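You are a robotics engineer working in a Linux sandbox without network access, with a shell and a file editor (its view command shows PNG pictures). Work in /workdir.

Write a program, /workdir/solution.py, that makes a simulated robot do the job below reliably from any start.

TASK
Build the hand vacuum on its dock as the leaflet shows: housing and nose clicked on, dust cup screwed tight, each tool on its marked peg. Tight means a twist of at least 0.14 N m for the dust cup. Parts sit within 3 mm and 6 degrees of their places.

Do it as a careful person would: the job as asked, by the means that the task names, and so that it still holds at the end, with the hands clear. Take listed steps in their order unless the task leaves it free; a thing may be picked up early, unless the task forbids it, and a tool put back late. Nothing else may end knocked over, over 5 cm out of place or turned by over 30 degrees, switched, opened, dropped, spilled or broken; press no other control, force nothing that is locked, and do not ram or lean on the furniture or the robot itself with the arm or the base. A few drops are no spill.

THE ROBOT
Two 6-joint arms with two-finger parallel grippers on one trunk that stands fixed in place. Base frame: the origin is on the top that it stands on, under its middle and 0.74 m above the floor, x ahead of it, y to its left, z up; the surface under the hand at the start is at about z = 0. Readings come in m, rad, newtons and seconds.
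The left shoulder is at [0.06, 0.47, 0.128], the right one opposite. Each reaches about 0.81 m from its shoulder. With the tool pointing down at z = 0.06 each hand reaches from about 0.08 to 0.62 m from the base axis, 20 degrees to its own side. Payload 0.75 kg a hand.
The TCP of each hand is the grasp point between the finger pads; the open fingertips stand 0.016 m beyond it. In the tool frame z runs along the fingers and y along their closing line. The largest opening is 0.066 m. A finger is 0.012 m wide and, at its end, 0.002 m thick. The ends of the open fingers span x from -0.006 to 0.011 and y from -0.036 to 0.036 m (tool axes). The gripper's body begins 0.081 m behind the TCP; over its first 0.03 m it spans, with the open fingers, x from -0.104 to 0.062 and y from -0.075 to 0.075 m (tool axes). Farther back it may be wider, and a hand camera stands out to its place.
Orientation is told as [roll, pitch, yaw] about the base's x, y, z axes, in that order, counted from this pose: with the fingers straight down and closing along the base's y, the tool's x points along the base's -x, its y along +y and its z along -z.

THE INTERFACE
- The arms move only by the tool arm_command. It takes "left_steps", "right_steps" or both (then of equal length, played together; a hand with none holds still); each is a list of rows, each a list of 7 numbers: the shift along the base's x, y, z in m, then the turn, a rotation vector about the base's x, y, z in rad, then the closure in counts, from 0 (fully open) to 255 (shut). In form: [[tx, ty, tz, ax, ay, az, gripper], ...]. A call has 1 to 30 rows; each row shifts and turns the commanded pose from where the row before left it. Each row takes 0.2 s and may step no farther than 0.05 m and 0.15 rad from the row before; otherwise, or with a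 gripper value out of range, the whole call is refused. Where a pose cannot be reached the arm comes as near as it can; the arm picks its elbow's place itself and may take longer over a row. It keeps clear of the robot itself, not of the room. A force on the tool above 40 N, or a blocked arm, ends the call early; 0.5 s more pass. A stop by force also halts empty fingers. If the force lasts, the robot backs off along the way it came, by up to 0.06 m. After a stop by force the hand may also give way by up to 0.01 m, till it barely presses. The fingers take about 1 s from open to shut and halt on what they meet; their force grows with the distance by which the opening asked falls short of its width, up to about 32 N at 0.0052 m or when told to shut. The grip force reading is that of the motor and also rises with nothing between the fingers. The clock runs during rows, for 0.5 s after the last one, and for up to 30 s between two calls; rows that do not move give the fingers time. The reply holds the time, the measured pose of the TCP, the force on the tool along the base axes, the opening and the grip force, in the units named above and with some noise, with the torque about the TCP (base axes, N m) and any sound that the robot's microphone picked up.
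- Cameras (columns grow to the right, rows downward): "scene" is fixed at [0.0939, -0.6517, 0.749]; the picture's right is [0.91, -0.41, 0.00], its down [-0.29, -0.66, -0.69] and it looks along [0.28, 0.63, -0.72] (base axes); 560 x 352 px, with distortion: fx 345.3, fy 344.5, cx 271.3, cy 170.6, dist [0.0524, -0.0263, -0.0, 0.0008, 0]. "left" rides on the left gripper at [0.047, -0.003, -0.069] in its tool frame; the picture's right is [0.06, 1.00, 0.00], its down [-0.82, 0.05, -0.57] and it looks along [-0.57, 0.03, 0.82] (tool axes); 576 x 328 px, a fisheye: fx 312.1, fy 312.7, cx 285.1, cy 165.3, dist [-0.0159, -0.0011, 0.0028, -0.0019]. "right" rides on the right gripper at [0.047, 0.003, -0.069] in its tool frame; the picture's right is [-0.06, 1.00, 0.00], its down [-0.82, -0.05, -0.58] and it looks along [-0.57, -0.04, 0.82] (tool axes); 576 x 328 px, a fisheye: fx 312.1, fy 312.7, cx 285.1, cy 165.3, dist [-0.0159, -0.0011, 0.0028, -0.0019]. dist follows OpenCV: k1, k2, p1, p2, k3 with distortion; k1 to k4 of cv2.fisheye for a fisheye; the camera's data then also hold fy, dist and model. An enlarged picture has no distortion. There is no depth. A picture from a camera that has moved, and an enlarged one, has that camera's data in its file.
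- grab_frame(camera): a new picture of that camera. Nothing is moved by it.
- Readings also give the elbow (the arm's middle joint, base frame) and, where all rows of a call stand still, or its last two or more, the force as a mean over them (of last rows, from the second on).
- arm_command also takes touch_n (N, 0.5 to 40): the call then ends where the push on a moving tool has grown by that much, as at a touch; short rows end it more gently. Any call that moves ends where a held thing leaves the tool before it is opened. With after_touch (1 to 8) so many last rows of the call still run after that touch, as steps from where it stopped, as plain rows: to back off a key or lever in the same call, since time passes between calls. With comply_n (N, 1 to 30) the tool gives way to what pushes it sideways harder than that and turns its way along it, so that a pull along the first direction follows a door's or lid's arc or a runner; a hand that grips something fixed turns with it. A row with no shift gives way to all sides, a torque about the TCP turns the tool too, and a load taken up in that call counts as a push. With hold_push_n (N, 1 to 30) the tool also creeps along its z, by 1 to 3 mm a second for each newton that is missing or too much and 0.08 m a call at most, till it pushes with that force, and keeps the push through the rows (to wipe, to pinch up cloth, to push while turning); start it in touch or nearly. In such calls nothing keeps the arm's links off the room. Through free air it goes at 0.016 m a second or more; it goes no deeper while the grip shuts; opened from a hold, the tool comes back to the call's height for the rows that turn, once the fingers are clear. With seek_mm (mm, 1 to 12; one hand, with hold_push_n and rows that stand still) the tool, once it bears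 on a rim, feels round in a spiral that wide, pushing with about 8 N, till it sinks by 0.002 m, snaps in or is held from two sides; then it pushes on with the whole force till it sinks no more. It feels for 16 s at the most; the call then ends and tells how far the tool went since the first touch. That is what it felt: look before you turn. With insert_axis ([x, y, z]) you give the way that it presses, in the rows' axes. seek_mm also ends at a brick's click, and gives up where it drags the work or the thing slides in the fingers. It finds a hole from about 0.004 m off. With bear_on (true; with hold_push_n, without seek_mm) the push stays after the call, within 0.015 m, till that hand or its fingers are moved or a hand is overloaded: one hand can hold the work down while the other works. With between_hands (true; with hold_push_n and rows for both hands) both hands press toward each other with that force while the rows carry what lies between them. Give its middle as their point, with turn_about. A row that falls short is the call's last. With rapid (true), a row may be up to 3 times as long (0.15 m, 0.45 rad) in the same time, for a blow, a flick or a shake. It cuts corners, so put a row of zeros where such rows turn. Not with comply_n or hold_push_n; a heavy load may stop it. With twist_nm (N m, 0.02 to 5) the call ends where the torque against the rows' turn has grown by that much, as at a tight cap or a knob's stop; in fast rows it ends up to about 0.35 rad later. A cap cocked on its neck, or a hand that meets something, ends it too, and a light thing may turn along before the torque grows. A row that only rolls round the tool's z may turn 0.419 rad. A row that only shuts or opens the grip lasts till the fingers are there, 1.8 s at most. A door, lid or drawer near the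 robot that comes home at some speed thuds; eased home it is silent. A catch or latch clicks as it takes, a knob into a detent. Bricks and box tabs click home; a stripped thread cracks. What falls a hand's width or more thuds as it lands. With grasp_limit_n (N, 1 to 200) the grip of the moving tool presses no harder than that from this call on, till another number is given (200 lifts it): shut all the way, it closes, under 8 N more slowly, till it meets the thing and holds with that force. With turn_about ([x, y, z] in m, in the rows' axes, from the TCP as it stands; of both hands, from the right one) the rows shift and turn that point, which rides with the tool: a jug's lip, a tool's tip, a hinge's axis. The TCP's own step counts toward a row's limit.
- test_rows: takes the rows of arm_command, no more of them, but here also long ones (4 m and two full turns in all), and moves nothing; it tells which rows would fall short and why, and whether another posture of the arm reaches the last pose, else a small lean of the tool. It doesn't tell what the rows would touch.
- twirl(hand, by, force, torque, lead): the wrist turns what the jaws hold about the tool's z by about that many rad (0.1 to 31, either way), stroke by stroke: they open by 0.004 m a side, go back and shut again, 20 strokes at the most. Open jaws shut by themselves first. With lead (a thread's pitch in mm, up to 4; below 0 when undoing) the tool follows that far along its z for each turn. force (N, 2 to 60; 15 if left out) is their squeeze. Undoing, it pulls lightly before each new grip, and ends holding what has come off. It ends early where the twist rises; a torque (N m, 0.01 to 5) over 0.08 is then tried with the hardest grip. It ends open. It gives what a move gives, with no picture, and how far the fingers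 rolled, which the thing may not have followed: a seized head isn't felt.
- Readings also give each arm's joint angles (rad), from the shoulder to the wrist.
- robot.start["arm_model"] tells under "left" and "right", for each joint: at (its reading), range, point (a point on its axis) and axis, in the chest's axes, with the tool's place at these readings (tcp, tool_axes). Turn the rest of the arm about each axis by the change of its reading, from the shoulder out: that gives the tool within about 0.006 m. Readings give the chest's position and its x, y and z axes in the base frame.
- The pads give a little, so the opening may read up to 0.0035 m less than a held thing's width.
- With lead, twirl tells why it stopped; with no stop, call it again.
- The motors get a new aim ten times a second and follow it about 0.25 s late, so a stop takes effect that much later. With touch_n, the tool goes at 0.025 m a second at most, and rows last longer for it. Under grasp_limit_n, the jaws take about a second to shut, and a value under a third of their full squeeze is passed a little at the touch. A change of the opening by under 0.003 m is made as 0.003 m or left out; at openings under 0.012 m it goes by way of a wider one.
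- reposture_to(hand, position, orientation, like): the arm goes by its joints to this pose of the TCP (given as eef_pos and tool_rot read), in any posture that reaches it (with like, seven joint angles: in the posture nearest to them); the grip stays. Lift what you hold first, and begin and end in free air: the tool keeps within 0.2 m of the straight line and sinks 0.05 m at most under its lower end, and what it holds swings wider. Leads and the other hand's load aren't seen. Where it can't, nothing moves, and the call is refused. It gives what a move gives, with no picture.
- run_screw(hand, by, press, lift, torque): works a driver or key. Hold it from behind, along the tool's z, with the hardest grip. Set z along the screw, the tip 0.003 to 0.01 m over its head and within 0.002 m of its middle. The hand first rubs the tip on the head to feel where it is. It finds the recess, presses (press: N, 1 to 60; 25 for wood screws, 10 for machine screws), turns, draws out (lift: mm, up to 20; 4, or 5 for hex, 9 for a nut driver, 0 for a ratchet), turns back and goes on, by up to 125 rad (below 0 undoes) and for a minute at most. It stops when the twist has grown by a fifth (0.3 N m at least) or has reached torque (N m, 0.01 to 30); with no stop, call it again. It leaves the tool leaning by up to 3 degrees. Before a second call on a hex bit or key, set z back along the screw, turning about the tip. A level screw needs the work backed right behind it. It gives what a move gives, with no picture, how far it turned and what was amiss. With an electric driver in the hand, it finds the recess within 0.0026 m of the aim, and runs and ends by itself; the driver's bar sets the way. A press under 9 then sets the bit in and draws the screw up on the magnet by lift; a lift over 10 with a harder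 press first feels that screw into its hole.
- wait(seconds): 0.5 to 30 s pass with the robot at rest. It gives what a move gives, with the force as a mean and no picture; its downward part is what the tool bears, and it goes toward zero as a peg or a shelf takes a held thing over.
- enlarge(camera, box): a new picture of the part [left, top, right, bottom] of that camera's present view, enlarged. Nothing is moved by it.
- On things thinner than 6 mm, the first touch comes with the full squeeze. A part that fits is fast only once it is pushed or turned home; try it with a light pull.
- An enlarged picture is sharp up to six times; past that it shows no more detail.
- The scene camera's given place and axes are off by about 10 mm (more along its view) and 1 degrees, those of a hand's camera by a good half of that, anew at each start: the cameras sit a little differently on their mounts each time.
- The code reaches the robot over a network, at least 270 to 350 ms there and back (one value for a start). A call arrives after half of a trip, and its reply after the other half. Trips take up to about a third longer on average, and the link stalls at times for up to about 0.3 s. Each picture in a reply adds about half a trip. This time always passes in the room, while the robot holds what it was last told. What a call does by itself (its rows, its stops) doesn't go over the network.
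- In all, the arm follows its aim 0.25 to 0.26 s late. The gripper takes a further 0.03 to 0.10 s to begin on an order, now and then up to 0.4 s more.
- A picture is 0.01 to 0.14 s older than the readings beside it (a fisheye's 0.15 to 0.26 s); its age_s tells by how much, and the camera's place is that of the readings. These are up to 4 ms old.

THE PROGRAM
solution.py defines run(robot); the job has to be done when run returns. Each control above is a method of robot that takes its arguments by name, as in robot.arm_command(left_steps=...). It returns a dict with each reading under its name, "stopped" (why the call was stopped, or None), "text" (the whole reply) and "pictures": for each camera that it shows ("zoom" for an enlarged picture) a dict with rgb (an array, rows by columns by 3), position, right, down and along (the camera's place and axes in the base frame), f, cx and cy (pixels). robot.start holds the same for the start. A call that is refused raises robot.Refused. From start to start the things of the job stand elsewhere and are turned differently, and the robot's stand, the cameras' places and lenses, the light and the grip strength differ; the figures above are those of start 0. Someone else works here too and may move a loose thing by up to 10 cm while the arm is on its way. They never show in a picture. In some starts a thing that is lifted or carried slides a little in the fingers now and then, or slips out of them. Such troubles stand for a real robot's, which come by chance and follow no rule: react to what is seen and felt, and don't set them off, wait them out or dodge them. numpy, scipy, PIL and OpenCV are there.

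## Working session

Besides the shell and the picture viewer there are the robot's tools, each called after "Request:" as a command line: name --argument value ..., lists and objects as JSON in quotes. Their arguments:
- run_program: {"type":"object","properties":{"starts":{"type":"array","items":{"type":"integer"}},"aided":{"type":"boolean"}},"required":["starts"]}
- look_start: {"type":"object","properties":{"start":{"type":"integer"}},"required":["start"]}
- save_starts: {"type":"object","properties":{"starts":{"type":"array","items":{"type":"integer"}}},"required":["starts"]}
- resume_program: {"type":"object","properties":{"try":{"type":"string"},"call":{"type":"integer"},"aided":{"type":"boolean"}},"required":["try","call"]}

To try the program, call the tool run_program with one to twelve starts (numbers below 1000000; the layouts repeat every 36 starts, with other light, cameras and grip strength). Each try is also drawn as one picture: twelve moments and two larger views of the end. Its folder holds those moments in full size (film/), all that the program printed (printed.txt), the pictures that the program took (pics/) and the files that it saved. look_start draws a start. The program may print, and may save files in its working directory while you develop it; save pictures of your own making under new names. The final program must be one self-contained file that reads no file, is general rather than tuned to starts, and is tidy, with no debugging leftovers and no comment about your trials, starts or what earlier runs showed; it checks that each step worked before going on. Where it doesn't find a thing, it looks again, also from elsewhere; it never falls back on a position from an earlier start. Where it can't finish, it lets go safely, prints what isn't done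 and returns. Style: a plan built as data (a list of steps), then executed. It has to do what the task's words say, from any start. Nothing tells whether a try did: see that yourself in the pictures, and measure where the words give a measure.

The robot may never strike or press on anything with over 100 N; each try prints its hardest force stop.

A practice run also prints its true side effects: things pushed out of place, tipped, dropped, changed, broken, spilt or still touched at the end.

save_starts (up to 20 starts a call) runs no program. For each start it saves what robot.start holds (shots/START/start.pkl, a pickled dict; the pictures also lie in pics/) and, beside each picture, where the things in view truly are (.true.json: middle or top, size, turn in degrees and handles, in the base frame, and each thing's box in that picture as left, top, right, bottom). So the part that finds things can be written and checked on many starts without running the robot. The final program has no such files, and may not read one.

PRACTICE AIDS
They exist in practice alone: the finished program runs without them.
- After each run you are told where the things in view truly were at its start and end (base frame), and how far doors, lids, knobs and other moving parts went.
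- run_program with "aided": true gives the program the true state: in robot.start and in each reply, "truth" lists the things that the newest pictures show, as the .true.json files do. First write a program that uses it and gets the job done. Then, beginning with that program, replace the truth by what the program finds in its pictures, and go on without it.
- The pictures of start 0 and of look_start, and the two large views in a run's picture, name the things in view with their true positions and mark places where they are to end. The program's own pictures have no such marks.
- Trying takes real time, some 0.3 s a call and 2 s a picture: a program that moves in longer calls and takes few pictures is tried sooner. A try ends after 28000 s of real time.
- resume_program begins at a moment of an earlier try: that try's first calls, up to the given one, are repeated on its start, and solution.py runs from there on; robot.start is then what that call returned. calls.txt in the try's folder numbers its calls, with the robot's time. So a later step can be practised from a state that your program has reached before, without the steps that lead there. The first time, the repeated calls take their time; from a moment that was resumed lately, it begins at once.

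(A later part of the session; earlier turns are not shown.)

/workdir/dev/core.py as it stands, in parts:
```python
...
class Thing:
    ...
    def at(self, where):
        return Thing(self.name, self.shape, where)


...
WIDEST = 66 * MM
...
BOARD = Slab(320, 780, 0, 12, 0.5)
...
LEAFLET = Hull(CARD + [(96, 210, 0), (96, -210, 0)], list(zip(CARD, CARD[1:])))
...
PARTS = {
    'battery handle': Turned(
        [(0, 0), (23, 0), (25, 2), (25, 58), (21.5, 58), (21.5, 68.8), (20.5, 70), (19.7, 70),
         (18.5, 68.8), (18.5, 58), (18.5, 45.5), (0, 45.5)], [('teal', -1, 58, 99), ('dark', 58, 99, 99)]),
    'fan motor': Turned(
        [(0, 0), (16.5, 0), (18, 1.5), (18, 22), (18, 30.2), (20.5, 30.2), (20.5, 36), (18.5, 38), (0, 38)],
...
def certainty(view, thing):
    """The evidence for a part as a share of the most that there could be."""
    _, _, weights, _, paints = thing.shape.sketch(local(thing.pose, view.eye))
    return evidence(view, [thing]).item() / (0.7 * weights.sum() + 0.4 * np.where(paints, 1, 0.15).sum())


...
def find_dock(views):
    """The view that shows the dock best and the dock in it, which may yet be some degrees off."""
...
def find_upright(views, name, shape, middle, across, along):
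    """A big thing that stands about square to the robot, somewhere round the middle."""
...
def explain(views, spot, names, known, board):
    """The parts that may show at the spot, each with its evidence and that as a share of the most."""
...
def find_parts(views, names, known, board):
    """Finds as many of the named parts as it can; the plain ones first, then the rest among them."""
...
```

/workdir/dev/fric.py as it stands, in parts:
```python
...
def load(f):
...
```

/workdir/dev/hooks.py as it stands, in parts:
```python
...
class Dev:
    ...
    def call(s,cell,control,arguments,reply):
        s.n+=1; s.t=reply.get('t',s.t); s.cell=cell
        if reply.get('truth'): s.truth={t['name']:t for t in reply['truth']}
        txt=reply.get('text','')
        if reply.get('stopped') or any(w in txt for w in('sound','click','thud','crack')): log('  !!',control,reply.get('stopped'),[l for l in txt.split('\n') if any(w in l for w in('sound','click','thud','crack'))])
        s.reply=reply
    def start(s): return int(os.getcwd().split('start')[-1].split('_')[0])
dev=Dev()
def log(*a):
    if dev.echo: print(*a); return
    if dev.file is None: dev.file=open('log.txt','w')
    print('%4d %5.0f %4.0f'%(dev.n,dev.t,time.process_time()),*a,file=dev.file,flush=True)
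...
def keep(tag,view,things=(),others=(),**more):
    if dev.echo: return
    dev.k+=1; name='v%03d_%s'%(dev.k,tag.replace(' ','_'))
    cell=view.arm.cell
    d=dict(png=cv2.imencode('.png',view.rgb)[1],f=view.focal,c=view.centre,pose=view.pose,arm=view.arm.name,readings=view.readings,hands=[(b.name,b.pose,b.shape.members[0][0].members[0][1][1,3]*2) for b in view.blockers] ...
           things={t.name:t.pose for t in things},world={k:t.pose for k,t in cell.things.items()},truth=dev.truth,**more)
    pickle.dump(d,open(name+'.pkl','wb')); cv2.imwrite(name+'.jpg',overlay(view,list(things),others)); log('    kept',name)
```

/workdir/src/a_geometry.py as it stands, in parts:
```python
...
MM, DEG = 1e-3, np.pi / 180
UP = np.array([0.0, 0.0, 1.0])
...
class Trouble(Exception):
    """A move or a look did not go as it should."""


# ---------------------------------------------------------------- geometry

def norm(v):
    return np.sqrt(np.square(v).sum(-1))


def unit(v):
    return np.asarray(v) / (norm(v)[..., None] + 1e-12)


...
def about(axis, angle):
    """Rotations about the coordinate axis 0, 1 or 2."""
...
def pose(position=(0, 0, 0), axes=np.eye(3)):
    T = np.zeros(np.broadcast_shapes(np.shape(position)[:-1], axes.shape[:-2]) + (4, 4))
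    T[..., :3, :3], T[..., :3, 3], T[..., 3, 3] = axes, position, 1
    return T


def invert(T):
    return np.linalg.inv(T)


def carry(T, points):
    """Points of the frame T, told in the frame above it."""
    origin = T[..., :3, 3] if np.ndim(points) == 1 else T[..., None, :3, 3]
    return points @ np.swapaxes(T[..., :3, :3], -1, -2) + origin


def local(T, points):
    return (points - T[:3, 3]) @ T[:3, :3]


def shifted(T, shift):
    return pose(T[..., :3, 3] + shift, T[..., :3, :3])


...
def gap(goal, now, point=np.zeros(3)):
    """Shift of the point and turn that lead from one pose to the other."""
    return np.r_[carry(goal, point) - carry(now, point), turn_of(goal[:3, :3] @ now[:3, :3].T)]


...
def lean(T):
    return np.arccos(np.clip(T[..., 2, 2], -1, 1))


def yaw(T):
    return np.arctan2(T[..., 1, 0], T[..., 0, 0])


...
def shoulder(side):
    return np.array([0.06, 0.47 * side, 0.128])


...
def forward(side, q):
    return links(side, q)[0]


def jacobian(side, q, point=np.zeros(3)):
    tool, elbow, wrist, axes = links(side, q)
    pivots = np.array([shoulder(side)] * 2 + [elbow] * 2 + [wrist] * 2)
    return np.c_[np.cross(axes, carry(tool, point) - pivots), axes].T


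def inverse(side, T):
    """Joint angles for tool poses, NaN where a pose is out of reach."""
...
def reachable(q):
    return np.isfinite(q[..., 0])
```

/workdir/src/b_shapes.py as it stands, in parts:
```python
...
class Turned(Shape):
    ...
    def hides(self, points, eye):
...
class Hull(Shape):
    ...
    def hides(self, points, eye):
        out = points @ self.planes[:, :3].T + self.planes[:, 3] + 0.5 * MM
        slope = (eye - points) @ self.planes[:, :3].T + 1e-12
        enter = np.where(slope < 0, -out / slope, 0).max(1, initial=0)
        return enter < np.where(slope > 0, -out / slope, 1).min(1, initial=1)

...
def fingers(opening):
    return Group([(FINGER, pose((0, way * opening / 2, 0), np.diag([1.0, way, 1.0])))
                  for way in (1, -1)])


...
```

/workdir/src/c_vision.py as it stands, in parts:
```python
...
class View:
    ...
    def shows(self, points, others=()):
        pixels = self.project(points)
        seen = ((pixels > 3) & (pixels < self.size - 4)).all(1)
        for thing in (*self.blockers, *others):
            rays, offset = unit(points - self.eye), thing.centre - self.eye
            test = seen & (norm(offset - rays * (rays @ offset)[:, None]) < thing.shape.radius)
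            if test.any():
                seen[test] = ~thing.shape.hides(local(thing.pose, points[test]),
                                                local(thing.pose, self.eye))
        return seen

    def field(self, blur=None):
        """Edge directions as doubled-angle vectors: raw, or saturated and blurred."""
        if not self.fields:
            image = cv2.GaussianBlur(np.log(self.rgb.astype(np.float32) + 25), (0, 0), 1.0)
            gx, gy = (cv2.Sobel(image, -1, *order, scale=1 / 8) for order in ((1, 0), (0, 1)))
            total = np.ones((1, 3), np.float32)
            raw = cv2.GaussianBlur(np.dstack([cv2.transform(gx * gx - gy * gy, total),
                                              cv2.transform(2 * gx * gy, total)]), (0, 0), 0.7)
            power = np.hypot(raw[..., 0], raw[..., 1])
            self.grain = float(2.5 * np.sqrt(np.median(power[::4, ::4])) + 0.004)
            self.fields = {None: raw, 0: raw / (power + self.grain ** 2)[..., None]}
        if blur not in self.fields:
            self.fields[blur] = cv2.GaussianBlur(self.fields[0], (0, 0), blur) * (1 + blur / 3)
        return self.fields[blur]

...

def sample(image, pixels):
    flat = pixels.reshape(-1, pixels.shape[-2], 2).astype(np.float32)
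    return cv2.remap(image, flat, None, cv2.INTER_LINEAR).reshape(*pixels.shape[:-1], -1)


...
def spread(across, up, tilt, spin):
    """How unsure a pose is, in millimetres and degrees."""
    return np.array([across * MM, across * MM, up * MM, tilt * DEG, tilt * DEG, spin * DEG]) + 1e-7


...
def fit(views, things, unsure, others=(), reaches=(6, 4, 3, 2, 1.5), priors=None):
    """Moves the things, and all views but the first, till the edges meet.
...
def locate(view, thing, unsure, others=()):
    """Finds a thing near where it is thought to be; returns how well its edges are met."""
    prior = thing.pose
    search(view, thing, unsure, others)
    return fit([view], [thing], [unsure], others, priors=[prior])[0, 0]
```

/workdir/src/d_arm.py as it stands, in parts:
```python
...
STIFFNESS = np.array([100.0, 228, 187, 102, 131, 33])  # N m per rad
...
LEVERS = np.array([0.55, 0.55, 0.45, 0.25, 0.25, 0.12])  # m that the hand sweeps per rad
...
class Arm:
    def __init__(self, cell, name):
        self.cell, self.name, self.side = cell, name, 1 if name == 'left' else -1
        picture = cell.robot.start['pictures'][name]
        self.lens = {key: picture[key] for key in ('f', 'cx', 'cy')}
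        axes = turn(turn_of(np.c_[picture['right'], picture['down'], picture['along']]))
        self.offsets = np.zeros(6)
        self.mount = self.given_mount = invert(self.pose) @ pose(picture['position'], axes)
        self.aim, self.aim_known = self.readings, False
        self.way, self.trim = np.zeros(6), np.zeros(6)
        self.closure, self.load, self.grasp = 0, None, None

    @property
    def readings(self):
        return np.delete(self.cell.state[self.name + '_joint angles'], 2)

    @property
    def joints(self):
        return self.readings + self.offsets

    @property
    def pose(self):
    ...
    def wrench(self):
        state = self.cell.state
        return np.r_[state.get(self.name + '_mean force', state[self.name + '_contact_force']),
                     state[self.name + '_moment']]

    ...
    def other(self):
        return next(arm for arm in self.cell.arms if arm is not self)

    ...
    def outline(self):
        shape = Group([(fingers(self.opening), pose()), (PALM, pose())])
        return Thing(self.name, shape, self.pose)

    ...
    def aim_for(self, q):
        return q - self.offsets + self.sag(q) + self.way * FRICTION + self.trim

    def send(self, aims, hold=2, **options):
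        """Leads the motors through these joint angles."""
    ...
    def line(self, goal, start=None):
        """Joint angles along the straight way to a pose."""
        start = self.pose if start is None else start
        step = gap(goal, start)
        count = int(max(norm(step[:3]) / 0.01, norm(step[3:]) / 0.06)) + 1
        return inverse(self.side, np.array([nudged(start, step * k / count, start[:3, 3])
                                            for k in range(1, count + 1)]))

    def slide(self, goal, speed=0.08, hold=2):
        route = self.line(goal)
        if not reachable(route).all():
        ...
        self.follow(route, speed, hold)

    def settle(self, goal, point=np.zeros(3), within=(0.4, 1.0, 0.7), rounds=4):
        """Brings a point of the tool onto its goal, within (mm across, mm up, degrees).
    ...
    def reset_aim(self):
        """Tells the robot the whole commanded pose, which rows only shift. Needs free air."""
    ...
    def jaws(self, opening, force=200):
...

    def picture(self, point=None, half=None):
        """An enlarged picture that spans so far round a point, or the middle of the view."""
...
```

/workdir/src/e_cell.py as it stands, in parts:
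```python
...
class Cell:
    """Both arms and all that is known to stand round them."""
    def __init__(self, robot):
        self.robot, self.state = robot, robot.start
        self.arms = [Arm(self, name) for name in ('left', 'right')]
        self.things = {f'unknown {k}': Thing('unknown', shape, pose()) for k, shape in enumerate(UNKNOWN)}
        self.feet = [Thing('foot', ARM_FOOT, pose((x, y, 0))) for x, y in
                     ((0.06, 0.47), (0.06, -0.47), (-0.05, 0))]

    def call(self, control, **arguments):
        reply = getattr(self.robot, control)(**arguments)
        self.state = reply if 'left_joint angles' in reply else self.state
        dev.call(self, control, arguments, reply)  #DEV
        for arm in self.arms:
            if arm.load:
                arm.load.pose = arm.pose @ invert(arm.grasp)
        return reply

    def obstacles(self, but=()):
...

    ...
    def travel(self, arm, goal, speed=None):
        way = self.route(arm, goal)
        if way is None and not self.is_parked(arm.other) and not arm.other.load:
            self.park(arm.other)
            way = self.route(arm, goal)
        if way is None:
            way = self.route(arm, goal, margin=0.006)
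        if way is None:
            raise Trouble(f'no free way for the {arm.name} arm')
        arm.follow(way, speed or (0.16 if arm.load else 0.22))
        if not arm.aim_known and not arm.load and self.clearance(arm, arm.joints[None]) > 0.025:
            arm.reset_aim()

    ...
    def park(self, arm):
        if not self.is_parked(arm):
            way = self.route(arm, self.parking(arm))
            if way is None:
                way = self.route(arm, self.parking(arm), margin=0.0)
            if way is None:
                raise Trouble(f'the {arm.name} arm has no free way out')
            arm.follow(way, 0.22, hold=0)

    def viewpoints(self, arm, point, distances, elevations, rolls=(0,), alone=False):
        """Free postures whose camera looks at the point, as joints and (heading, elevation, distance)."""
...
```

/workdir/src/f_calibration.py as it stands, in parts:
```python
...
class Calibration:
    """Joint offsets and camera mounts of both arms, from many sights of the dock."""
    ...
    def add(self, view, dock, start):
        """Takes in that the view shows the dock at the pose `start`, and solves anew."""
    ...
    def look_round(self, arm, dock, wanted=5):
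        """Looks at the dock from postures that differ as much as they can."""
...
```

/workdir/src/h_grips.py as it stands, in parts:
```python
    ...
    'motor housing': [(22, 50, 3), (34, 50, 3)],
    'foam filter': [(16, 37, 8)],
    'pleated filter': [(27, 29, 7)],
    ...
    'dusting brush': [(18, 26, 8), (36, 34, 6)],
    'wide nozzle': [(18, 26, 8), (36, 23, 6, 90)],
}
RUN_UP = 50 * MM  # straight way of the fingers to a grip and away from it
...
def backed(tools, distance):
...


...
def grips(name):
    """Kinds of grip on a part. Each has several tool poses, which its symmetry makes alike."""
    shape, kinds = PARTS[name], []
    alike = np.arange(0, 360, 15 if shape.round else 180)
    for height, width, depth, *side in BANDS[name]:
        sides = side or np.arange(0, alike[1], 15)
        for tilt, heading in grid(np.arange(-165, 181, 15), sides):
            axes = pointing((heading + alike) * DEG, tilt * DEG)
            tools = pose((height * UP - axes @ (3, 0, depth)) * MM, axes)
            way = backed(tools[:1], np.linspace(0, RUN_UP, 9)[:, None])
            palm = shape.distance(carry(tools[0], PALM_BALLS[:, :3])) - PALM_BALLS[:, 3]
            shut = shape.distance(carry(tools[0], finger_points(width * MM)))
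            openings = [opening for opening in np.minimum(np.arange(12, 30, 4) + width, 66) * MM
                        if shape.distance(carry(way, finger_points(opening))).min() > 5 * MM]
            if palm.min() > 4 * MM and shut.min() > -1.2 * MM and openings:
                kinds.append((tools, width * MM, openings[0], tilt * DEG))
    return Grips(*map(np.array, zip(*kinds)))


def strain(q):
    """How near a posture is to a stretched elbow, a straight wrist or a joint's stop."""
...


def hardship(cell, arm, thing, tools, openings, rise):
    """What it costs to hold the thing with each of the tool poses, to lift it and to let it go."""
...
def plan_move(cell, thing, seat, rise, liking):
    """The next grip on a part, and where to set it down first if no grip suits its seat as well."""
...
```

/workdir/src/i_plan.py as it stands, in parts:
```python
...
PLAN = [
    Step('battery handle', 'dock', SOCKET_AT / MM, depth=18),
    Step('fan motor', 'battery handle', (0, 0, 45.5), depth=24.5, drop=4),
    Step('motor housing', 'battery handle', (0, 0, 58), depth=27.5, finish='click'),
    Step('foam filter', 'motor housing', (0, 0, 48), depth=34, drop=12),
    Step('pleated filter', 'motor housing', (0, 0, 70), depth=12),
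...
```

```bash
cd /workdir && sed -i "s/'wide nozzle': \[(18, 26, 8), (36, 23, 6, 90)\],/'wide nozzle': [(18, 26, 8), (36, 23, 6, 90), (57, 56.4, 5, 0)],/; s/finger_points(opening))).min() > 5 \* MM\]/finger_points(opening))).min() > 4.4 * MM]/" src/h_grips.py && sed -i 's/depth=34, drop=12/depth=34, drop=17/' src/i_plan.py && cat > src/j_job.py <<'E'


class Job:
    """Carries out the steps of the plan."""

    def __init__(self, robot):
        self.cell = Cell(robot)
        self.things, self.arms = self.cell.things, self.cell.arms
        self.built = ['dock']

    def others(self, *but):
        return self.cell.obstacles(['board', 'unknown', *but])

    # ------------------------------------------------------------ getting to know the table

    def sweep(self, arm):
        views = []
        for x, y in ((0.47, 0.33), (0.33, 0.45), (0.2, 0.33), (0.36, 0.2), (0.18, 0.1), (0.34, 0.0)):
            point = np.array([x, y * arm.side, 0.02])
            q, choices = self.cell.viewpoints(arm, point, (0.34, 0.38, 0.42, 0.46), np.arange(0.7, 1.45, 0.1), alone=True)
            ahead = np.arctan2(*(point - shoulder(arm.side))[1::-1])
            cost = abs(choices[:, :3] - (ahead, 1.25, 0.42)) @ (0.3, 1, 3)
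            self.cell.travel(arm, q[np.argmin(cost)])
            views.append(arm.picture())
            keep('raw', views[-1])  #DEV
        return views

    def survey(self):
        cell, views, dock = self.cell, [], None
        for arm in self.arms:
            arm.reset_aim()
            cell.park(arm)
        calibration = Calibration(cell)
        for arm in self.arms:
            views += self.sweep(arm)
            if not dock:
                score, view, dock = find_dock(views[::-1])
                calibration.add(view, dock, dock.pose)
            calibration.look_round(arm, dock)
            cell.park(arm)
        for view in views:
            view.recalibrate()
        board, _ = find_upright(views, 'board', BOARD, (0.33, 0, 0), 0.06, 0.14)
        leaflet, _ = find_upright(views, 'leaflet', LEAFLET, board.pose[:3, 3] + (0.28, 0, 0), 0.06, 0.14)
        self.things.clear()
        self.things.update(board=board, dock=dock, leaflet=leaflet)
        self.things.update({part.name: part for part in find_parts(views, list(PARTS), self.others(), board)})
        dev.check(self.things)  #DEV

    # ------------------------------------------------------------ looking

    def sight(self, arm, things, point, half, distances, elevations, liking, tag=''):
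        """Takes a picture from where little hides the things. `liking` prices the lines of sight."""
        q, choices = self.cell.viewpoints(arm, point, distances, elevations, alone=not arm.other.load)
        eyes = (forward(arm.side, q) @ arm.mount)[:, :3, 3]
        costs = liking(unit(point - eyes)) + 6 * choices[:, 2] + 0.4 * strain(q) + 0.3 * norm((q - arm.joints) * LEVERS)
        spots = np.vstack([carry(thing.pose, thing.shape.corners) for thing in things])
        spots = spots[norm(spots - point) < half]
        blockers = [*self.others(*(thing.name for thing in things)), *[arm.other.outline()] * bool(arm.other.load)]
        order = np.argsort(costs)[:16]
        for k in order:
            costs[k] += 3 * np.mean(hidden(spots, eyes[k], blockers)) if len(spots) else 0
        for k in sorted(order, key=costs.__getitem__)[:4]:
            try:
                self.cell.travel(arm, q[k])
                return arm.picture(point, half)
            except NoWay:
                continue
        raise Trouble(f'the {arm.name} camera gets no view')

    def nearer_arm(self, point):
        return min(self.arms, key=lambda arm: norm(point - shoulder(arm.side)))

    def look_at(self, name):
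        """Finds out exactly how a loose part lies, from two sides."""
        thing, views = self.things[name], []
        arm, axis, known = self.nearer_arm(thing.centre), thing.pose[:3, 2], self.others(name)
        for _ in range(2):
            def liking(rays):
                alike = sum(np.maximum(rays @ unit(thing.centre - view.eye) - 0.65, 0) for view in views)
                return abs(rays[:, 2] + 0.8) + 0.8 * abs(abs(rays @ axis) - 0.65) + 5 * alike
            views.append(self.sight(arm, [thing], thing.centre, 0.075, (0.19, 0.23, 0.28), np.arange(0.6, 1.5, 0.15), liking))
        guesses = explain(views, thing.centre * (1, 1, 0) + 0.028 * UP, [name], known, self.things['board'])
        log('look', name, [(int(g.evidence), round(float(g.share), 2), int(lean(g.thing.pose) / DEG)) for g in guesses])  #DEV
        if not guesses or guesses[0].share < 0.3:
            raise Trouble(f'the {name} is not where it was')
        thing = guesses[0].thing
        scores = fit(views, [thing], [spread(2, 2, 3, 5)], known, reaches=(8, 6, 4, 3, 2, 1.5))
        if name == 'foam filter' and lean(thing.pose) > 120 * DEG:
            thing.pose = thing.pose @ pose(2 * thing.shape.middle, about(0, np.pi))
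        for view in views: keep('look ' + name, view, [thing], known)  #DEV
        log('  fit', scores.round(2), thing.centre, round(lean(thing.pose) / DEG, 1))  #DEV
        self.things[name] = thing
        return thing

    def look_in_hand(self, arm):
        """Measures how the part sits in the fingers."""
        view = arm.picture()
        tries = [arm.load.at(arm.load.pose) for _ in range(2)]
        scores = [locate(view, thing, spread(2.5, 2.5, 4, 2), self.others()) for thing in tries]
        best = tries[np.argmax(scores)]
        log('  in hand', np.round(scores, 2), 'moved', (gap(invert(arm.pose) @ best.pose, invert(arm.grasp), best.shape.middle) * np.repeat([1e3, 1 / DEG], 3)).round(1), 'width', arm.opening)  #DEV
        keep('hand ' + best.name, view, [best], self.others())  #DEV
        arm.load.pose, arm.grasp = best.pose, invert(best.pose) @ arm.pose
        return view

    # ------------------------------------------------------------ taking and leaving

    def take(self, thing, arm, kind, alike):
        kinds = grips(thing.name)
        grasp, width = kinds.poses[kind, alike], kinds.widths[kind]
        arm.spare = kinds.openings[kind]
        self.cell.travel(arm, inverse(arm.side, backed(thing.pose @ grasp, RUN_UP)))
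        arm.jaws(arm.spare)
        view, before = arm.picture(thing.centre, 0.06), thing.pose
        score = locate(view, thing, spread(1.5, 1, 1.5, 1.5), self.others())
        log('take', thing.name, arm.name, 'tilt', round(kinds.tilts[kind] / DEG), 'score', round(score, 2), 'share', round(certainty(view, thing), 2), (gap(thing.pose, before, thing.shape.middle) * np.repeat([1e3, 1 / DEG], 3)).round(1))  #DEV
        keep('take ' + thing.name, view, [thing], self.others())  #DEV
        arm.slide(backed(thing.pose @ grasp, 22 * MM), 0.1, hold=0)
        arm.slide(thing.pose @ grasp, 0.05)
        arm.settle(thing.pose @ grasp, within=(1.2, 1.5, 2), rounds=2)
        arm.jaws(0, force=6 if thing.name == 'foam filter' else 200)
        log('  shut', arm.opening, 'for', width, self.cell.state[arm.name + '_grasp_force'])  #DEV
        if abs(arm.opening - width) > 7 * MM:
            self.let_go(arm)
            raise Trouble(f'the fingers missed the {thing.name}')
        arm.load, arm.grasp = thing, grasp
        arm.slide(shifted(arm.pose, 40 * MM * UP), 0.08)
        self.look_in_hand(arm)

    def let_go(self, arm):
        arm.load = None
        arm.jaws(arm.spare)
        for distance in (RUN_UP, 0.6 * RUN_UP):
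            if reachable(arm.line(backed(arm.pose, distance))).all():
                return arm.slide(backed(arm.pose, distance), 0.08, hold=0)
        arm.slide(shifted(arm.pose, RUN_UP * UP), 0.08, hold=0)

    def carry_over(self, arm, place, rise, height):
        """Brings the held part to some height over the place, turned as suits the arm best."""
        thing = arm.load
        turned = place @ pose(axes=about(2, np.arange(0, 360, 10 if thing.shape.round else 180) * DEG))
        tools = turned @ arm.grasp
        costs = hardship(self.cell, arm, thing, tools, np.full(len(tools), arm.spare), rise)
        costs += 0.1 * np.nan_to_num(norm((inverse(arm.side, tools) - arm.joints) * LEVERS))
        log('  over', costs.min().round(2))  #DEV
        if not np.isfinite(costs.min()):
            raise Trouble(f'the {thing.name} cannot be set there with this grip')
        tool = tools[np.argmin(costs)]
        self.cell.travel(arm, inverse(arm.side, shifted(tool, rise * UP)))
        arm.slide(shifted(tool, height * UP), 0.05)
        return turned[np.argmin(costs)]

    def set_down(self, arm, place):
        place = self.carry_over(arm, place, 40 * MM, 10 * MM)
        self.look_in_hand(arm)
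        self.sink(arm, place @ arm.grasp, 4)
        self.let_go(arm)

    def sink(self, arm, goal, force, first=3 * MM):
        """Lowers the tool straight to the goal and presses. Returns by how much it stays short."""
        stride = first
        while (left := arm.pose[2, 3] - goal[2, 3]) > 1.5 * MM:
            stride = min(stride, left)
            arm.slide(shifted(goal, (left - stride) * UP), 0.03, hold=1)
            gain = left - (arm.pose[2, 3] - goal[2, 3])
            log('    sink', round(left * 1e3, 1), 'gain', round(gain * 1e3, 1), 'off', (gap(goal, arm.pose) * np.repeat([1e3, 1 / DEG], 3)).round(1), arm.wrench.round(2))  #DEV
            if gain < 0.3 * stride:
                break
            stride = min(stride + 2 * MM, 10 * MM)
        return self.press(arm, goal, force)

    def press(self, arm, goal, force):
        for push in np.arange(4, force + 3.9, 4):
            q = inverse(arm.side, shifted(goal, UP * (arm.pose[2, 3] - goal[2, 3] - 0.5 * MM)))
            arm.send([arm.aim_for(q) - push * jacobian(arm.side, q)[2] / STIFFNESS], hold=2)
            log('    press', push, 'off', (gap(goal, arm.pose) * np.repeat([1e3, 1 / DEG], 3)).round(1), arm.wrench.round(2))  #DEV
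            if 'click' in self.cell.heard:
                break
        short = arm.pose[2, 3] - goal[2, 3]
        arm.send([arm.aim_for(inverse(arm.side, shifted(goal, UP * short)))], hold=1)
        return short

    # ------------------------------------------------------------ putting together

    def seat(self, step):
        base = self.things[step.base].pose
        return pose(carry(base, np.array(step.place) * MM), about(2, yaw(base)))

    def follow_base(self, step, before):
        """Moves the rest of the assembly as the base was seen to have moved."""
        shift = self.things[step.base].centre - carry(before, self.things[step.base].shape.middle)
        for name in self.built:
            if name != step.base:
                self.things[name].pose = shifted(self.things[name].pose, shift)

    def watch(self, arm, step, point, half):
        """Brings the other hand's camera to look at the joint from the side."""
        along = unit(arm.pose[:3, 1] * (1, 1, 0))
        things = [self.things[step.part], self.things[step.base]]
        return self.sight(arm.other, things, point, half, (0.19, 0.23, 0.28, 0.34), np.arange(0.3, 1.0, 0.15),
                          lambda rays: 2 * abs(rays[:, 2] + 0.45) + 0.5 * abs(abs(rays @ along) - 0.7))

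    def compare(self, arm, step, side):
        """Fits the held part and its base to the hand's own picture and one from the side."""
        own, part, base = self.look_in_hand(arm), arm.load, self.things[step.base]
        before, seen, others = base.pose, part.at(part.pose), self.others(step.base)
        unsure = spread(2, 1.5, 0.7, 0.7)
        scores = locate(side, seen, unsure, [base, *others]), locate(side, base, unsure, [seen, *others])
        side.pose, base.pose = (shifted(T, part.centre - seen.centre) for T in (side.pose, base.pose))
        both = fit([own, side], [part, base], [spread(1, 1, 1.5, 1.5), spread(2, 2, 0.5, 0.7)], others)
        arm.grasp = invert(part.pose) @ arm.pose
        self.follow_base(step, before)
        log('  compare', np.round(scores, 2), both.round(2).tolist(), 'base moved', ((base.pose - before)[:3, 3] * 1e3).round(1), 'lean', round(lean(base.pose) / DEG, 1))  #DEV
        keep('own ' + part.name, own, [part, base], others); keep('side ' + part.name, side, [part, base], others)  #DEV

    def line_up(self, arm, step, place, heights):
        """Lowers the held part through some heights over its seat, keeping it in line by sight."""
        point, half = self.seat(step)[:3, 3] + UP * (0.7 * step.depth + 8) * MM, (45 + 0.6 * step.depth) * MM
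        side = self.watch(arm, step, point, half)
        for height in heights:
            self.compare(arm, step, side)
            seat = self.seat(step)
            place = pose(seat[:3, 3], place[:3, :3])
            error = gap(arm.load.pose, place)
            log('   error', (error * np.repeat([1e3, 1 / DEG], 3)).round(1), 'entry at', step.depth)  #DEV
            if error[2] < (step.depth + 3.5) * MM and norm(error[:2]) < 0.8 * MM and lean(arm.load.pose) < 2 * DEG:
                break
            goal = shifted(place, height * UP) @ arm.grasp
            if error[2] - height > 2 * MM:
                arm.slide(goal, 0.03, hold=1)
            arm.settle(goal, invert(arm.grasp)[:3, 3], rounds=3)
            side = arm.other.picture(point, half)
        return place

    def inspect(self, arm, step):
        """How far the part is from its seat, as the other hand's camera sees it."""
        part, base = self.things[step.part], self.things[step.base]
        view, before = arm.other.picture(carry(part.pose, part.shape.middle / 2), 0.065), base.pose
        others = self.others(step.part, step.base)
        scores = locate(view, base, spread(1.5, 1.5, 0.7, 0.7), [part, *others]), locate(view, part, spread(1.5, 4, 2, 2), [base, *others])
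        self.follow_base(step, before)
        error = gap(part.pose, self.seat(step))
        log('  inspect', np.round(scores, 2), (error * np.repeat([1e3, 1 / DEG], 3)).round(1))  #DEV
        keep('inspect ' + part.name, view, [part, base], others)  #DEV

    def put_on(self, arm, step):
        seat = self.seat(step)
        place = self.carry_over(arm, shifted(seat, UP * step.drop * MM), (step.depth - step.drop + 20) * MM,
                                (step.depth - step.drop + 9) * MM)
        place = self.line_up(arm, step, place, (step.depth + np.array([4, 2, 2, 2, 2])) * MM)
        goal = shifted(place, UP * step.drop * MM) @ arm.grasp
        self.cell.heard = ''
        short = self.sink(arm, goal, 0 if step.drop else 28 if step.finish == 'click' else 4)
        log('  short', round(short * 1e3, 1))  #DEV
        self.compare(arm, step, arm.other.picture(place[:3, 3] + UP * 0.015, 0.06))
        log('   error', (gap(arm.load.pose, self.seat(step)) * np.repeat([1e3, 1 / DEG], 3)).round(1))  #DEV
        part = arm.load
        self.let_go(arm)
        part.pose = pose(self.seat(step)[:3, 3], place[:3, :3])
        self.inspect(arm, step)
        self.built.append(step.part)

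    def do(self, step):
        log('=====', step.part); dev.checkpoint(self, step)  #DEV
        while True:
            thing = self.look_at(step.part)
            move = plan_move(self.cell, thing, shifted(self.seat(step), UP * step.drop * MM),
                             (step.depth - step.drop + 20) * MM, liking(step))
            log('plan', round(move.cost, 2), move.arm.name, 'direct' if move.place is None else move.place[:3, 3])  #DEV
            if not np.isfinite(move.cost):
                raise Trouble(f'no grip on the {step.part}')
            self.take(thing, move.arm, move.kind, move.alike)
            if move.place is None:
                return self.put_on(move.arm, step)
            self.set_down(move.arm, move.place)
E
python3 - <<'E'
p='/workdir/src/a_geometry.py'; s=open(p).read()
s=s.replace('''    """A move or a look did not go as it should."""
''','''    """A move or a look did not go as it should."""


class NoWay(Trouble):
    """No free way leads to a posture. Nothing has moved."""
''')
open(p,'w').write(s)
p='/workdir/src/e_cell.py'; s=open(p).read()
s=s.replace("raise Trouble(f'no free way","raise NoWay(f'no free way").replace("raise Trouble(f'the {arm.name} arm has no free way out","raise NoWay(f'the {arm.name} arm has no free way out")
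s=s.replace("self.robot, self.state = robot, robot.start","self.robot, self.state, self.heard = robot, robot.start, ''")
s=s.replace("        dev.call(self","        self.heard += str(reply.get('sound', ''))\n        dev.call(self")
open(p,'w').write(s)
p='/workdir/src/c_vision.py'; s=open(p).read()
a=s.index('        for thing in (*self.blockers, *others):'); b=s.index('    def field(')
s=s[:a]+'''        seen[seen] = ~hidden(points[seen], self.eye, (*self.blockers, *others))
        return seen

'''+s[b:]
s=s.replace('''def sample(image''','''def hidden(points, eye, things):
    behind, rays = np.zeros(len(points), bool), unit(points - eye)
    for thing in things:
        offset = thing.centre - eye
        test = ~behind & (norm(offset - rays * (rays @ offset)[:, None]) < thing.shape.radius)
        if test.any():
            behind[test] = thing.shape.hides(local(thing.pose, points[test]), local(thing.pose, eye))
    return behind


def sample(image''')
s=s.replace('''    @property
    def eye(self):''','''    def recalibrate(self):
        """Takes over what has been learnt about the arm since the picture was taken."""
        tool = forward(self.arm.side, self.readings + self.arm.offsets)
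        self.pose, self.blockers[self.arm.cell.arms.index(self.arm)].pose = tool @ self.arm.mount, tool

    @property
    def eye(self):''')
open(p,'w').write(s)
p='/workdir/src/d_arm.py'; s=open(p).read()
s=s.replace("self.closure, self.load, self.grasp = 0, None, None","self.closure, self.spare, self.load, self.grasp = 0, WIDEST, None, None")
open(p,'w').write(s)
p='/workdir/src/f_calibration.py'; s=open(p).read()
open(p,'w').write(s)
p='/workdir/dev/hooks.py'; s=open(p).read()
s=s.replace("    def start(s):",'''    def check(s,things):
        import json,glob
        T={}
        for f in glob.glob('/workdir/shots/%d/pics/*.true.json'%(s.start()%36)):
            d=json.load(open(f)); d=d if isinstance(d,list) else d.get('things',d); T.update({t['name']:t for t in d})
        o=[]
        for n,t in T.items():
            if n.split()[0] in ('hand','charging'): continue
            if n not in things: o.append(n+' MISSING'); continue
            c=things[n].shape.corners@things[n].pose[:3,:3].T+things[n].pose[:3,3]; e=np.linalg.norm((c.min(0)+c.max(0))/2-t['centre'])*1e3; a=np.degrees(np.arccos(things[n].pose[2,2]))-(t.get('tilt') or 0)
            if e>12 or (abs(a)>12 and 'foam' not in n): o.append('%s off %.0f mm %.0f deg'%(n,e,a))
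        log('survey check',o)
    def checkpoint(s,job,tag):
        tag=getattr(tag,'part',tag).replace(' ','_')
        pickle.dump(dict(call=s.n,built=job.built,things={k:t.pose for k,t in job.things.items()},arms=[{k:(v.name if k=='load' and v else v) for k,v in a.__dict__.items() if k!='cell'} for a in job.arms]),open('cp_%s.pkl'%tag,'wb')); log('checkpoint',tag,'call',s.n)
    def restore(s,job,f,g):
        d=pickle.load(open(f,'rb')); shapes=dict(g['PARTS'],dock=g['DOCK'],board=g['BOARD'],leaflet=g['LEAFLET']); job.things.clear(); job.built=d['built']; s.n=d['call']
        job.things.update({k:g['Thing'](k,shapes[k],p) for k,p in d['things'].items()})
        for a,v in zip(job.arms,d['arms']): a.__dict__.update(v); a.load=job.things.get(a.load)
    def start(s):''')
s=s.replace("[l for l in txt.split('\\n') if any(w in l for w in('sound','click','thud','crack'))])","[l for l in txt.split('\\n') if any(w in l for w in('sound','click','thud','crack'))],[k for k in reply if not k.startswith(('left','right'))])")
open(p,'w').write(s)
E
cat > dev/exp_a.py <<'E'

def run(robot):
    import traceback
    job = Job(robot)
    try:
        job.survey()
        for step in PLAN[:6]:
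            job.do(step)
        dev.checkpoint(job, 'dust cup')
    except Exception:
        log(traceback.format_exc()); print(traceback.format_exc()[-300:])
E
python3 dev/build.py dev/exp_a.py
```

```text
1721 lines
```

Request:
run_program --starts '[1,4,13,18]'

```text
start 1: the program ran to its end; ended at 235 s after 116 calls; force stops 1, the hardest at 40 N; side effects: vac motor is still touched; picture: runs/011_start1/film.png
truly, at the start (base frame, m): charging dock middle [0.315, -0.03, 0.029], turned -90.0 degrees; battery handle middle [0.219, 0.001, 0.047], turned -165.0 degrees; fan motor middle [0.234, 0.211, 0.032], turned -166.0 degrees; foam filter middle [0.449, 0.08, 0.023], turned 28.0 degrees; pleated filter middle [0.373, 0.324, 0.03], turned -74.0 degrees; mesh shroud middle [0.244, -0.409, 0.038], turned -70.0 degrees; slot nozzle middle [0.43, -0.197, 0.055], turned 100.0 degrees; dusting brush middle [0.462, -0.361, 0.038], turned 21.0 degrees; wide nozzle middle [0.393, -0.418, 0.041], turned -30.0 degrees; motor housing middle [0.444, 0.34, 0.037], turned 14.0 degrees; dust cup middle [0.212, -0.275, 0.037], turned 173.0 degrees; nose cone middle [0.305, -0.31, 0.03], turned 55.0 degrees; hand vacuum board middle [0.335, -0.03, 0.006], turned -90.0 degrees; hand vacuum leaflet middle [0.615, 0.017, 0.133], turned -90.0 degrees
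truly, at the end (base frame, m): charging dock middle [0.315, -0.03, 0.029], turned -90.0 degrees; battery handle middle [0.315, 0.029, 0.07], turned 171.0 degrees; fan motor middle [0.34, 0.071, 0.116], turned 179.0 degrees; foam filter middle [0.449, 0.08, 0.023], turned 28.0 degrees; pleated filter middle [0.373, 0.324, 0.03], turned -74.0 degrees; mesh shroud middle [0.244, -0.409, 0.038], turned -70.0 degrees; slot nozzle middle [0.43, -0.197, 0.055], turned 100.0 degrees; dusting brush middle [0.462, -0.361, 0.038], turned 21.0 degrees; wide nozzle middle [0.393, -0.418, 0.041], turned -30.0 degrees; motor housing middle [0.442, 0.348, 0.037], turned 104.0 degrees; dust cup middle [0.213, -0.267, 0.037], turned 83.0 degrees; nose cone middle [0.305, -0.31, 0.03], turned 55.0 degrees; hand vacuum board middle [0.335, -0.03, 0.006], turned -90.0 degrees; hand vacuum leaflet middle [0.615, 0.017, 0.133], turned -90.0 degrees
end
    raise Trouble(f'the {self.name} arm was stopped: {stopped}')
<run_path>.Trouble: the left arm was stopped: stopped in row 10 (left hand): the force on the tool passed its limit at 40 N (the readings are from after the stop) (hand on the other arm); the commanded pose is now the measured one

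start 4: the program ran to its end; ended at 360 s after 206 calls; force stops 0; side effects: vac dock is still touched; picture: runs/011_start4/film.png
truly, at the start (base frame, m): charging dock middle [0.344, -0.036, 0.029], turned 177.0 degrees; battery handle middle [0.211, 0.111, 0.047], turned 17.0 degrees; fan motor middle [0.258, 0.373, 0.032], turned 52.0 degrees; foam filter middle [0.321, 0.137, 0.023], turned 9.0 degrees; pleated filter middle [0.42, 0.397, 0.03], turned -105.0 degrees; mesh shroud middle [0.262, -0.185, 0.038], turned 75.0 degrees; slot nozzle middle [0.423, -0.139, 0.055], turned -14.0 degrees; dusting brush middle [0.389, -0.233, 0.038], turned 36.0 degrees; wide nozzle middle [0.475, -0.334, 0.041], turned -147.0 degrees; motor housing middle [0.447, 0.33, 0.037], turned 123.0 degrees; dust cup middle [0.177, -0.249, 0.037], turned 162.0 degrees; nose cone middle [0.299, -0.333, 0.03], turned 13.0 degrees; hand vacuum board middle [0.335, 0.02, 0.006], turned -90.0 degrees; hand vacuum leaflet middle [0.61, 0.027, 0.133], turned -89.0 degrees
truly, at the end (base frame, m): charging dock middle [0.33, 0.052, 0.061], turned 166.0 degrees; battery handle middle [0.404, 0.083, 0.051], turned -33.0 degrees; fan motor middle [0.413, 0.127, 0.04], turned -175.0 degrees; foam filter middle [0.321, 0.137, 0.023], turned 9.0 degrees; pleated filter middle [0.42, 0.397, 0.03], turned -105.0 degrees; mesh shroud middle [0.262, -0.185, 0.038], turned 75.0 degrees; slot nozzle middle [0.423, -0.139, 0.054], turned -14.0 degrees; dusting brush middle [0.389, -0.233, 0.038], turned 36.0 degrees; wide nozzle middle [0.475, -0.334, 0.041], turned -147.0 degrees; motor housing middle [0.417, 0.144, 0.037], turned -174.0 degrees; dust cup middle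 [0.178, -0.244, 0.037], turned 77.0 degrees; nose cone middle [0.299, -0.333, 0.03], turned 13.0 degrees; hand vacuum board middle [0.335, 0.02, 0.006], turned -90.0 degrees; hand vacuum leaflet middle [0.61, 0.027, 0.133], turned -89.0 degrees
/workdir/dev/hooks.py:22: RuntimeWarning: invalid value encountered in arccos
  c=things[n].shape.corners@things[n].pose[:3,:3].T+things[n].pose[:3,3]; e=np.linalg.norm((c.min(0)+c.max(0))/2-t['centre'])*1e3; a=np.degrees(np.arccos(things[n].pose[2,2]))-(t.get('tilt') or 0)
 File "solution.py", line 1707, in do
    self.take(thing, move.arm, move.kind, move.alike)
    ~~~~~~~~~^^^^^^^^^^^^^^^^^^^^^^^^^^^^^^^^^^^^^^^^
  File "solution.py", line 1560, in take
    raise Trouble(f'the fingers missed the {thing.name}')
<run_path>.Trouble: the fingers missed the foam filter

start 13: the program ran to its end; ended at 207 s after 97 calls; force stops 0; side effects: none; picture: runs/011_start13/film.png
truly, at the start (base frame, m): charging dock middle [0.315, -0.03, 0.029], turned -90.0 degrees; battery handle middle [0.189, 0.148, 0.047], turned -29.0 degrees; fan motor middle [0.2, -0.063, 0.032], turned -28.0 degrees; foam filter middle [0.403, 0.064, 0.023], turned -162.0 degrees; pleated filter middle [0.482, 0.248, 0.03], turned -98.0 degrees; mesh shroud middle [0.193, 0.015, 0.038], turned -107.0 degrees; slot nozzle middle [0.463, -0.034, 0.055], turned 54.0 degrees; dusting brush middle [0.314, -0.314, 0.038], turned -124.0 degrees; wide nozzle middle [0.429, -0.312, 0.041], turned 71.0 degrees; motor housing middle [0.352, 0.282, 0.037], turned 34.0 degrees; dust cup middle [0.239, -0.374, 0.037], turned 154.0 degrees; nose cone middle [0.354, -0.412, 0.03], turned -115.0 degrees; hand vacuum board middle [0.335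, -0.03, 0.006], turned -90.0 degrees; hand vacuum leaflet middle [0.607, -0.074, 0.133], turned -90.0 degrees
truly, at the end (base frame, m): charging dock middle [0.315, -0.03, 0.029], turned -90.0 degrees; battery handle middle [0.316, 0.035, 0.063], turned 11.0 degrees; fan motor middle [0.2, -0.063, 0.032], turned -28.0 degrees; foam filter middle [0.403, 0.064, 0.023], turned -162.0 degrees; pleated filter middle [0.482, 0.248, 0.03], turned -98.0 degrees; mesh shroud middle [0.193, 0.015, 0.038], turned -107.0 degrees; slot nozzle middle [0.463, -0.034, 0.055], turned 54.0 degrees; dusting brush middle [0.314, -0.314, 0.038], turned -124.0 degrees; wide nozzle middle [0.429, -0.312, 0.041], turned 71.0 degrees; motor housing middle [0.356, 0.275, 0.037], turned -56.0 degrees; dust cup middle [0.235, -0.382, 0.037], turned -117.0 degrees; nose cone middle [0.354, -0.412, 0.03], turned -115.0 degrees; hand vacuum board middle [0.335, -0.03, 0.006], turned -90.0 degrees; hand vacuum leaflet middle [0.607, -0.074, 0.133], turned -90.0 degrees
  File "solution.py", line 1718, in run
    job.do(step)
    ~~~~~~^^^^^^
  File "solution.py", line 1701, in do
    thing = self.look_at(step.part)
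  File "solution.py", line 1520, in look_at
    raise Trouble(f'the {name} is not where it was')
<run_path>.Trouble: the fan motor is not where it was

start 18: the program ran to its end; ended at 155 s after 63 calls; force stops 1, the hardest at 51 N; side effects: vac handle is still touched; picture: runs/011_start18/film.png
truly, at the start (base frame, m): charging dock middle [0.309, -0.085, 0.029], turned -94.0 degrees; battery handle middle [0.205, 0.301, 0.047], turned 163.0 degrees; fan motor middle [0.179, 0.085, 0.032], turned 176.0 degrees; foam filter middle [0.427, 0.062, 0.023], turned 161.0 degrees; pleated filter middle [0.454, 0.234, 0.03], turned -36.0 degrees; mesh shroud middle [0.204, 0.015, 0.038], turned 146.0 degrees; slot nozzle middle [0.448, -0.07, 0.055], turned 164.0 degrees; dusting brush middle [0.479, -0.307, 0.038], turned -105.0 degrees; wide nozzle middle [0.423, -0.306, 0.041], turned -12.0 degrees; motor housing middle [0.328, 0.338, 0.037], turned 30.0 degrees; dust cup middle [0.251, -0.346, 0.037], turned 153.0 degrees; nose cone middle [0.309, -0.27, 0.03], turned -148.0 degrees; hand vacuum board middle [0.335, -0.03, 0.006], turned -90.0 degrees; hand vacuum leaflet middle [0.605, -0.03, 0.133], turned -90.0 degrees
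truly, at the end (base frame, m): charging dock middle [0.309, -0.085, 0.029], turned -94.0 degrees; battery handle middle [0.206, 0.301, 0.047], turned 163.0 degrees; fan motor middle [0.179, 0.085, 0.032], turned 176.0 degrees; foam filter middle [0.427, 0.062, 0.023], turned 161.0 degrees; pleated filter middle [0.454, 0.234, 0.03], turned -36.0 degrees; mesh shroud middle [0.204, 0.015, 0.038], turned 146.0 degrees; slot nozzle middle [0.448, -0.07, 0.054], turned 164.0 degrees; dusting brush middle [0.479, -0.307, 0.038], turned -106.0 degrees; wide nozzle middle [0.423, -0.306, 0.041], turned -12.0 degrees; motor housing middle [0.327, 0.347, 0.037], turned 93.0 degrees; dust cup middle [0.244, -0.343, 0.037], turned 156.0 degrees; nose cone middle [0.309, -0.27, 0.03], turned -148.0 degrees; hand vacuum board middle [0.335, -0.03, 0.006], turned -90.0 degrees
/workdir/dev/hooks.py:22: RuntimeWarning: invalid value encountered in arccos
  c=things[n].shape.corners@things[n].pose[:3,:3].T+things[n].pose[:3,3]; e=np.linalg.norm((c.min(0)+c.max(0))/2-t['centre'])*1e3; a=np.degrees(np.arccos(things[n].pose[2,2]))-(t.get('tilt') or 0)
ution.py", line 794, in send
    raise Trouble(f'the {self.name} arm was stopped: {stopped}')
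<run_path>.Trouble: the left arm was stopped: stopped in row 6 (left hand): the force on the tool passed its limit at 51 N (the readings are from after the stop); the commanded pose is now the measured one
```

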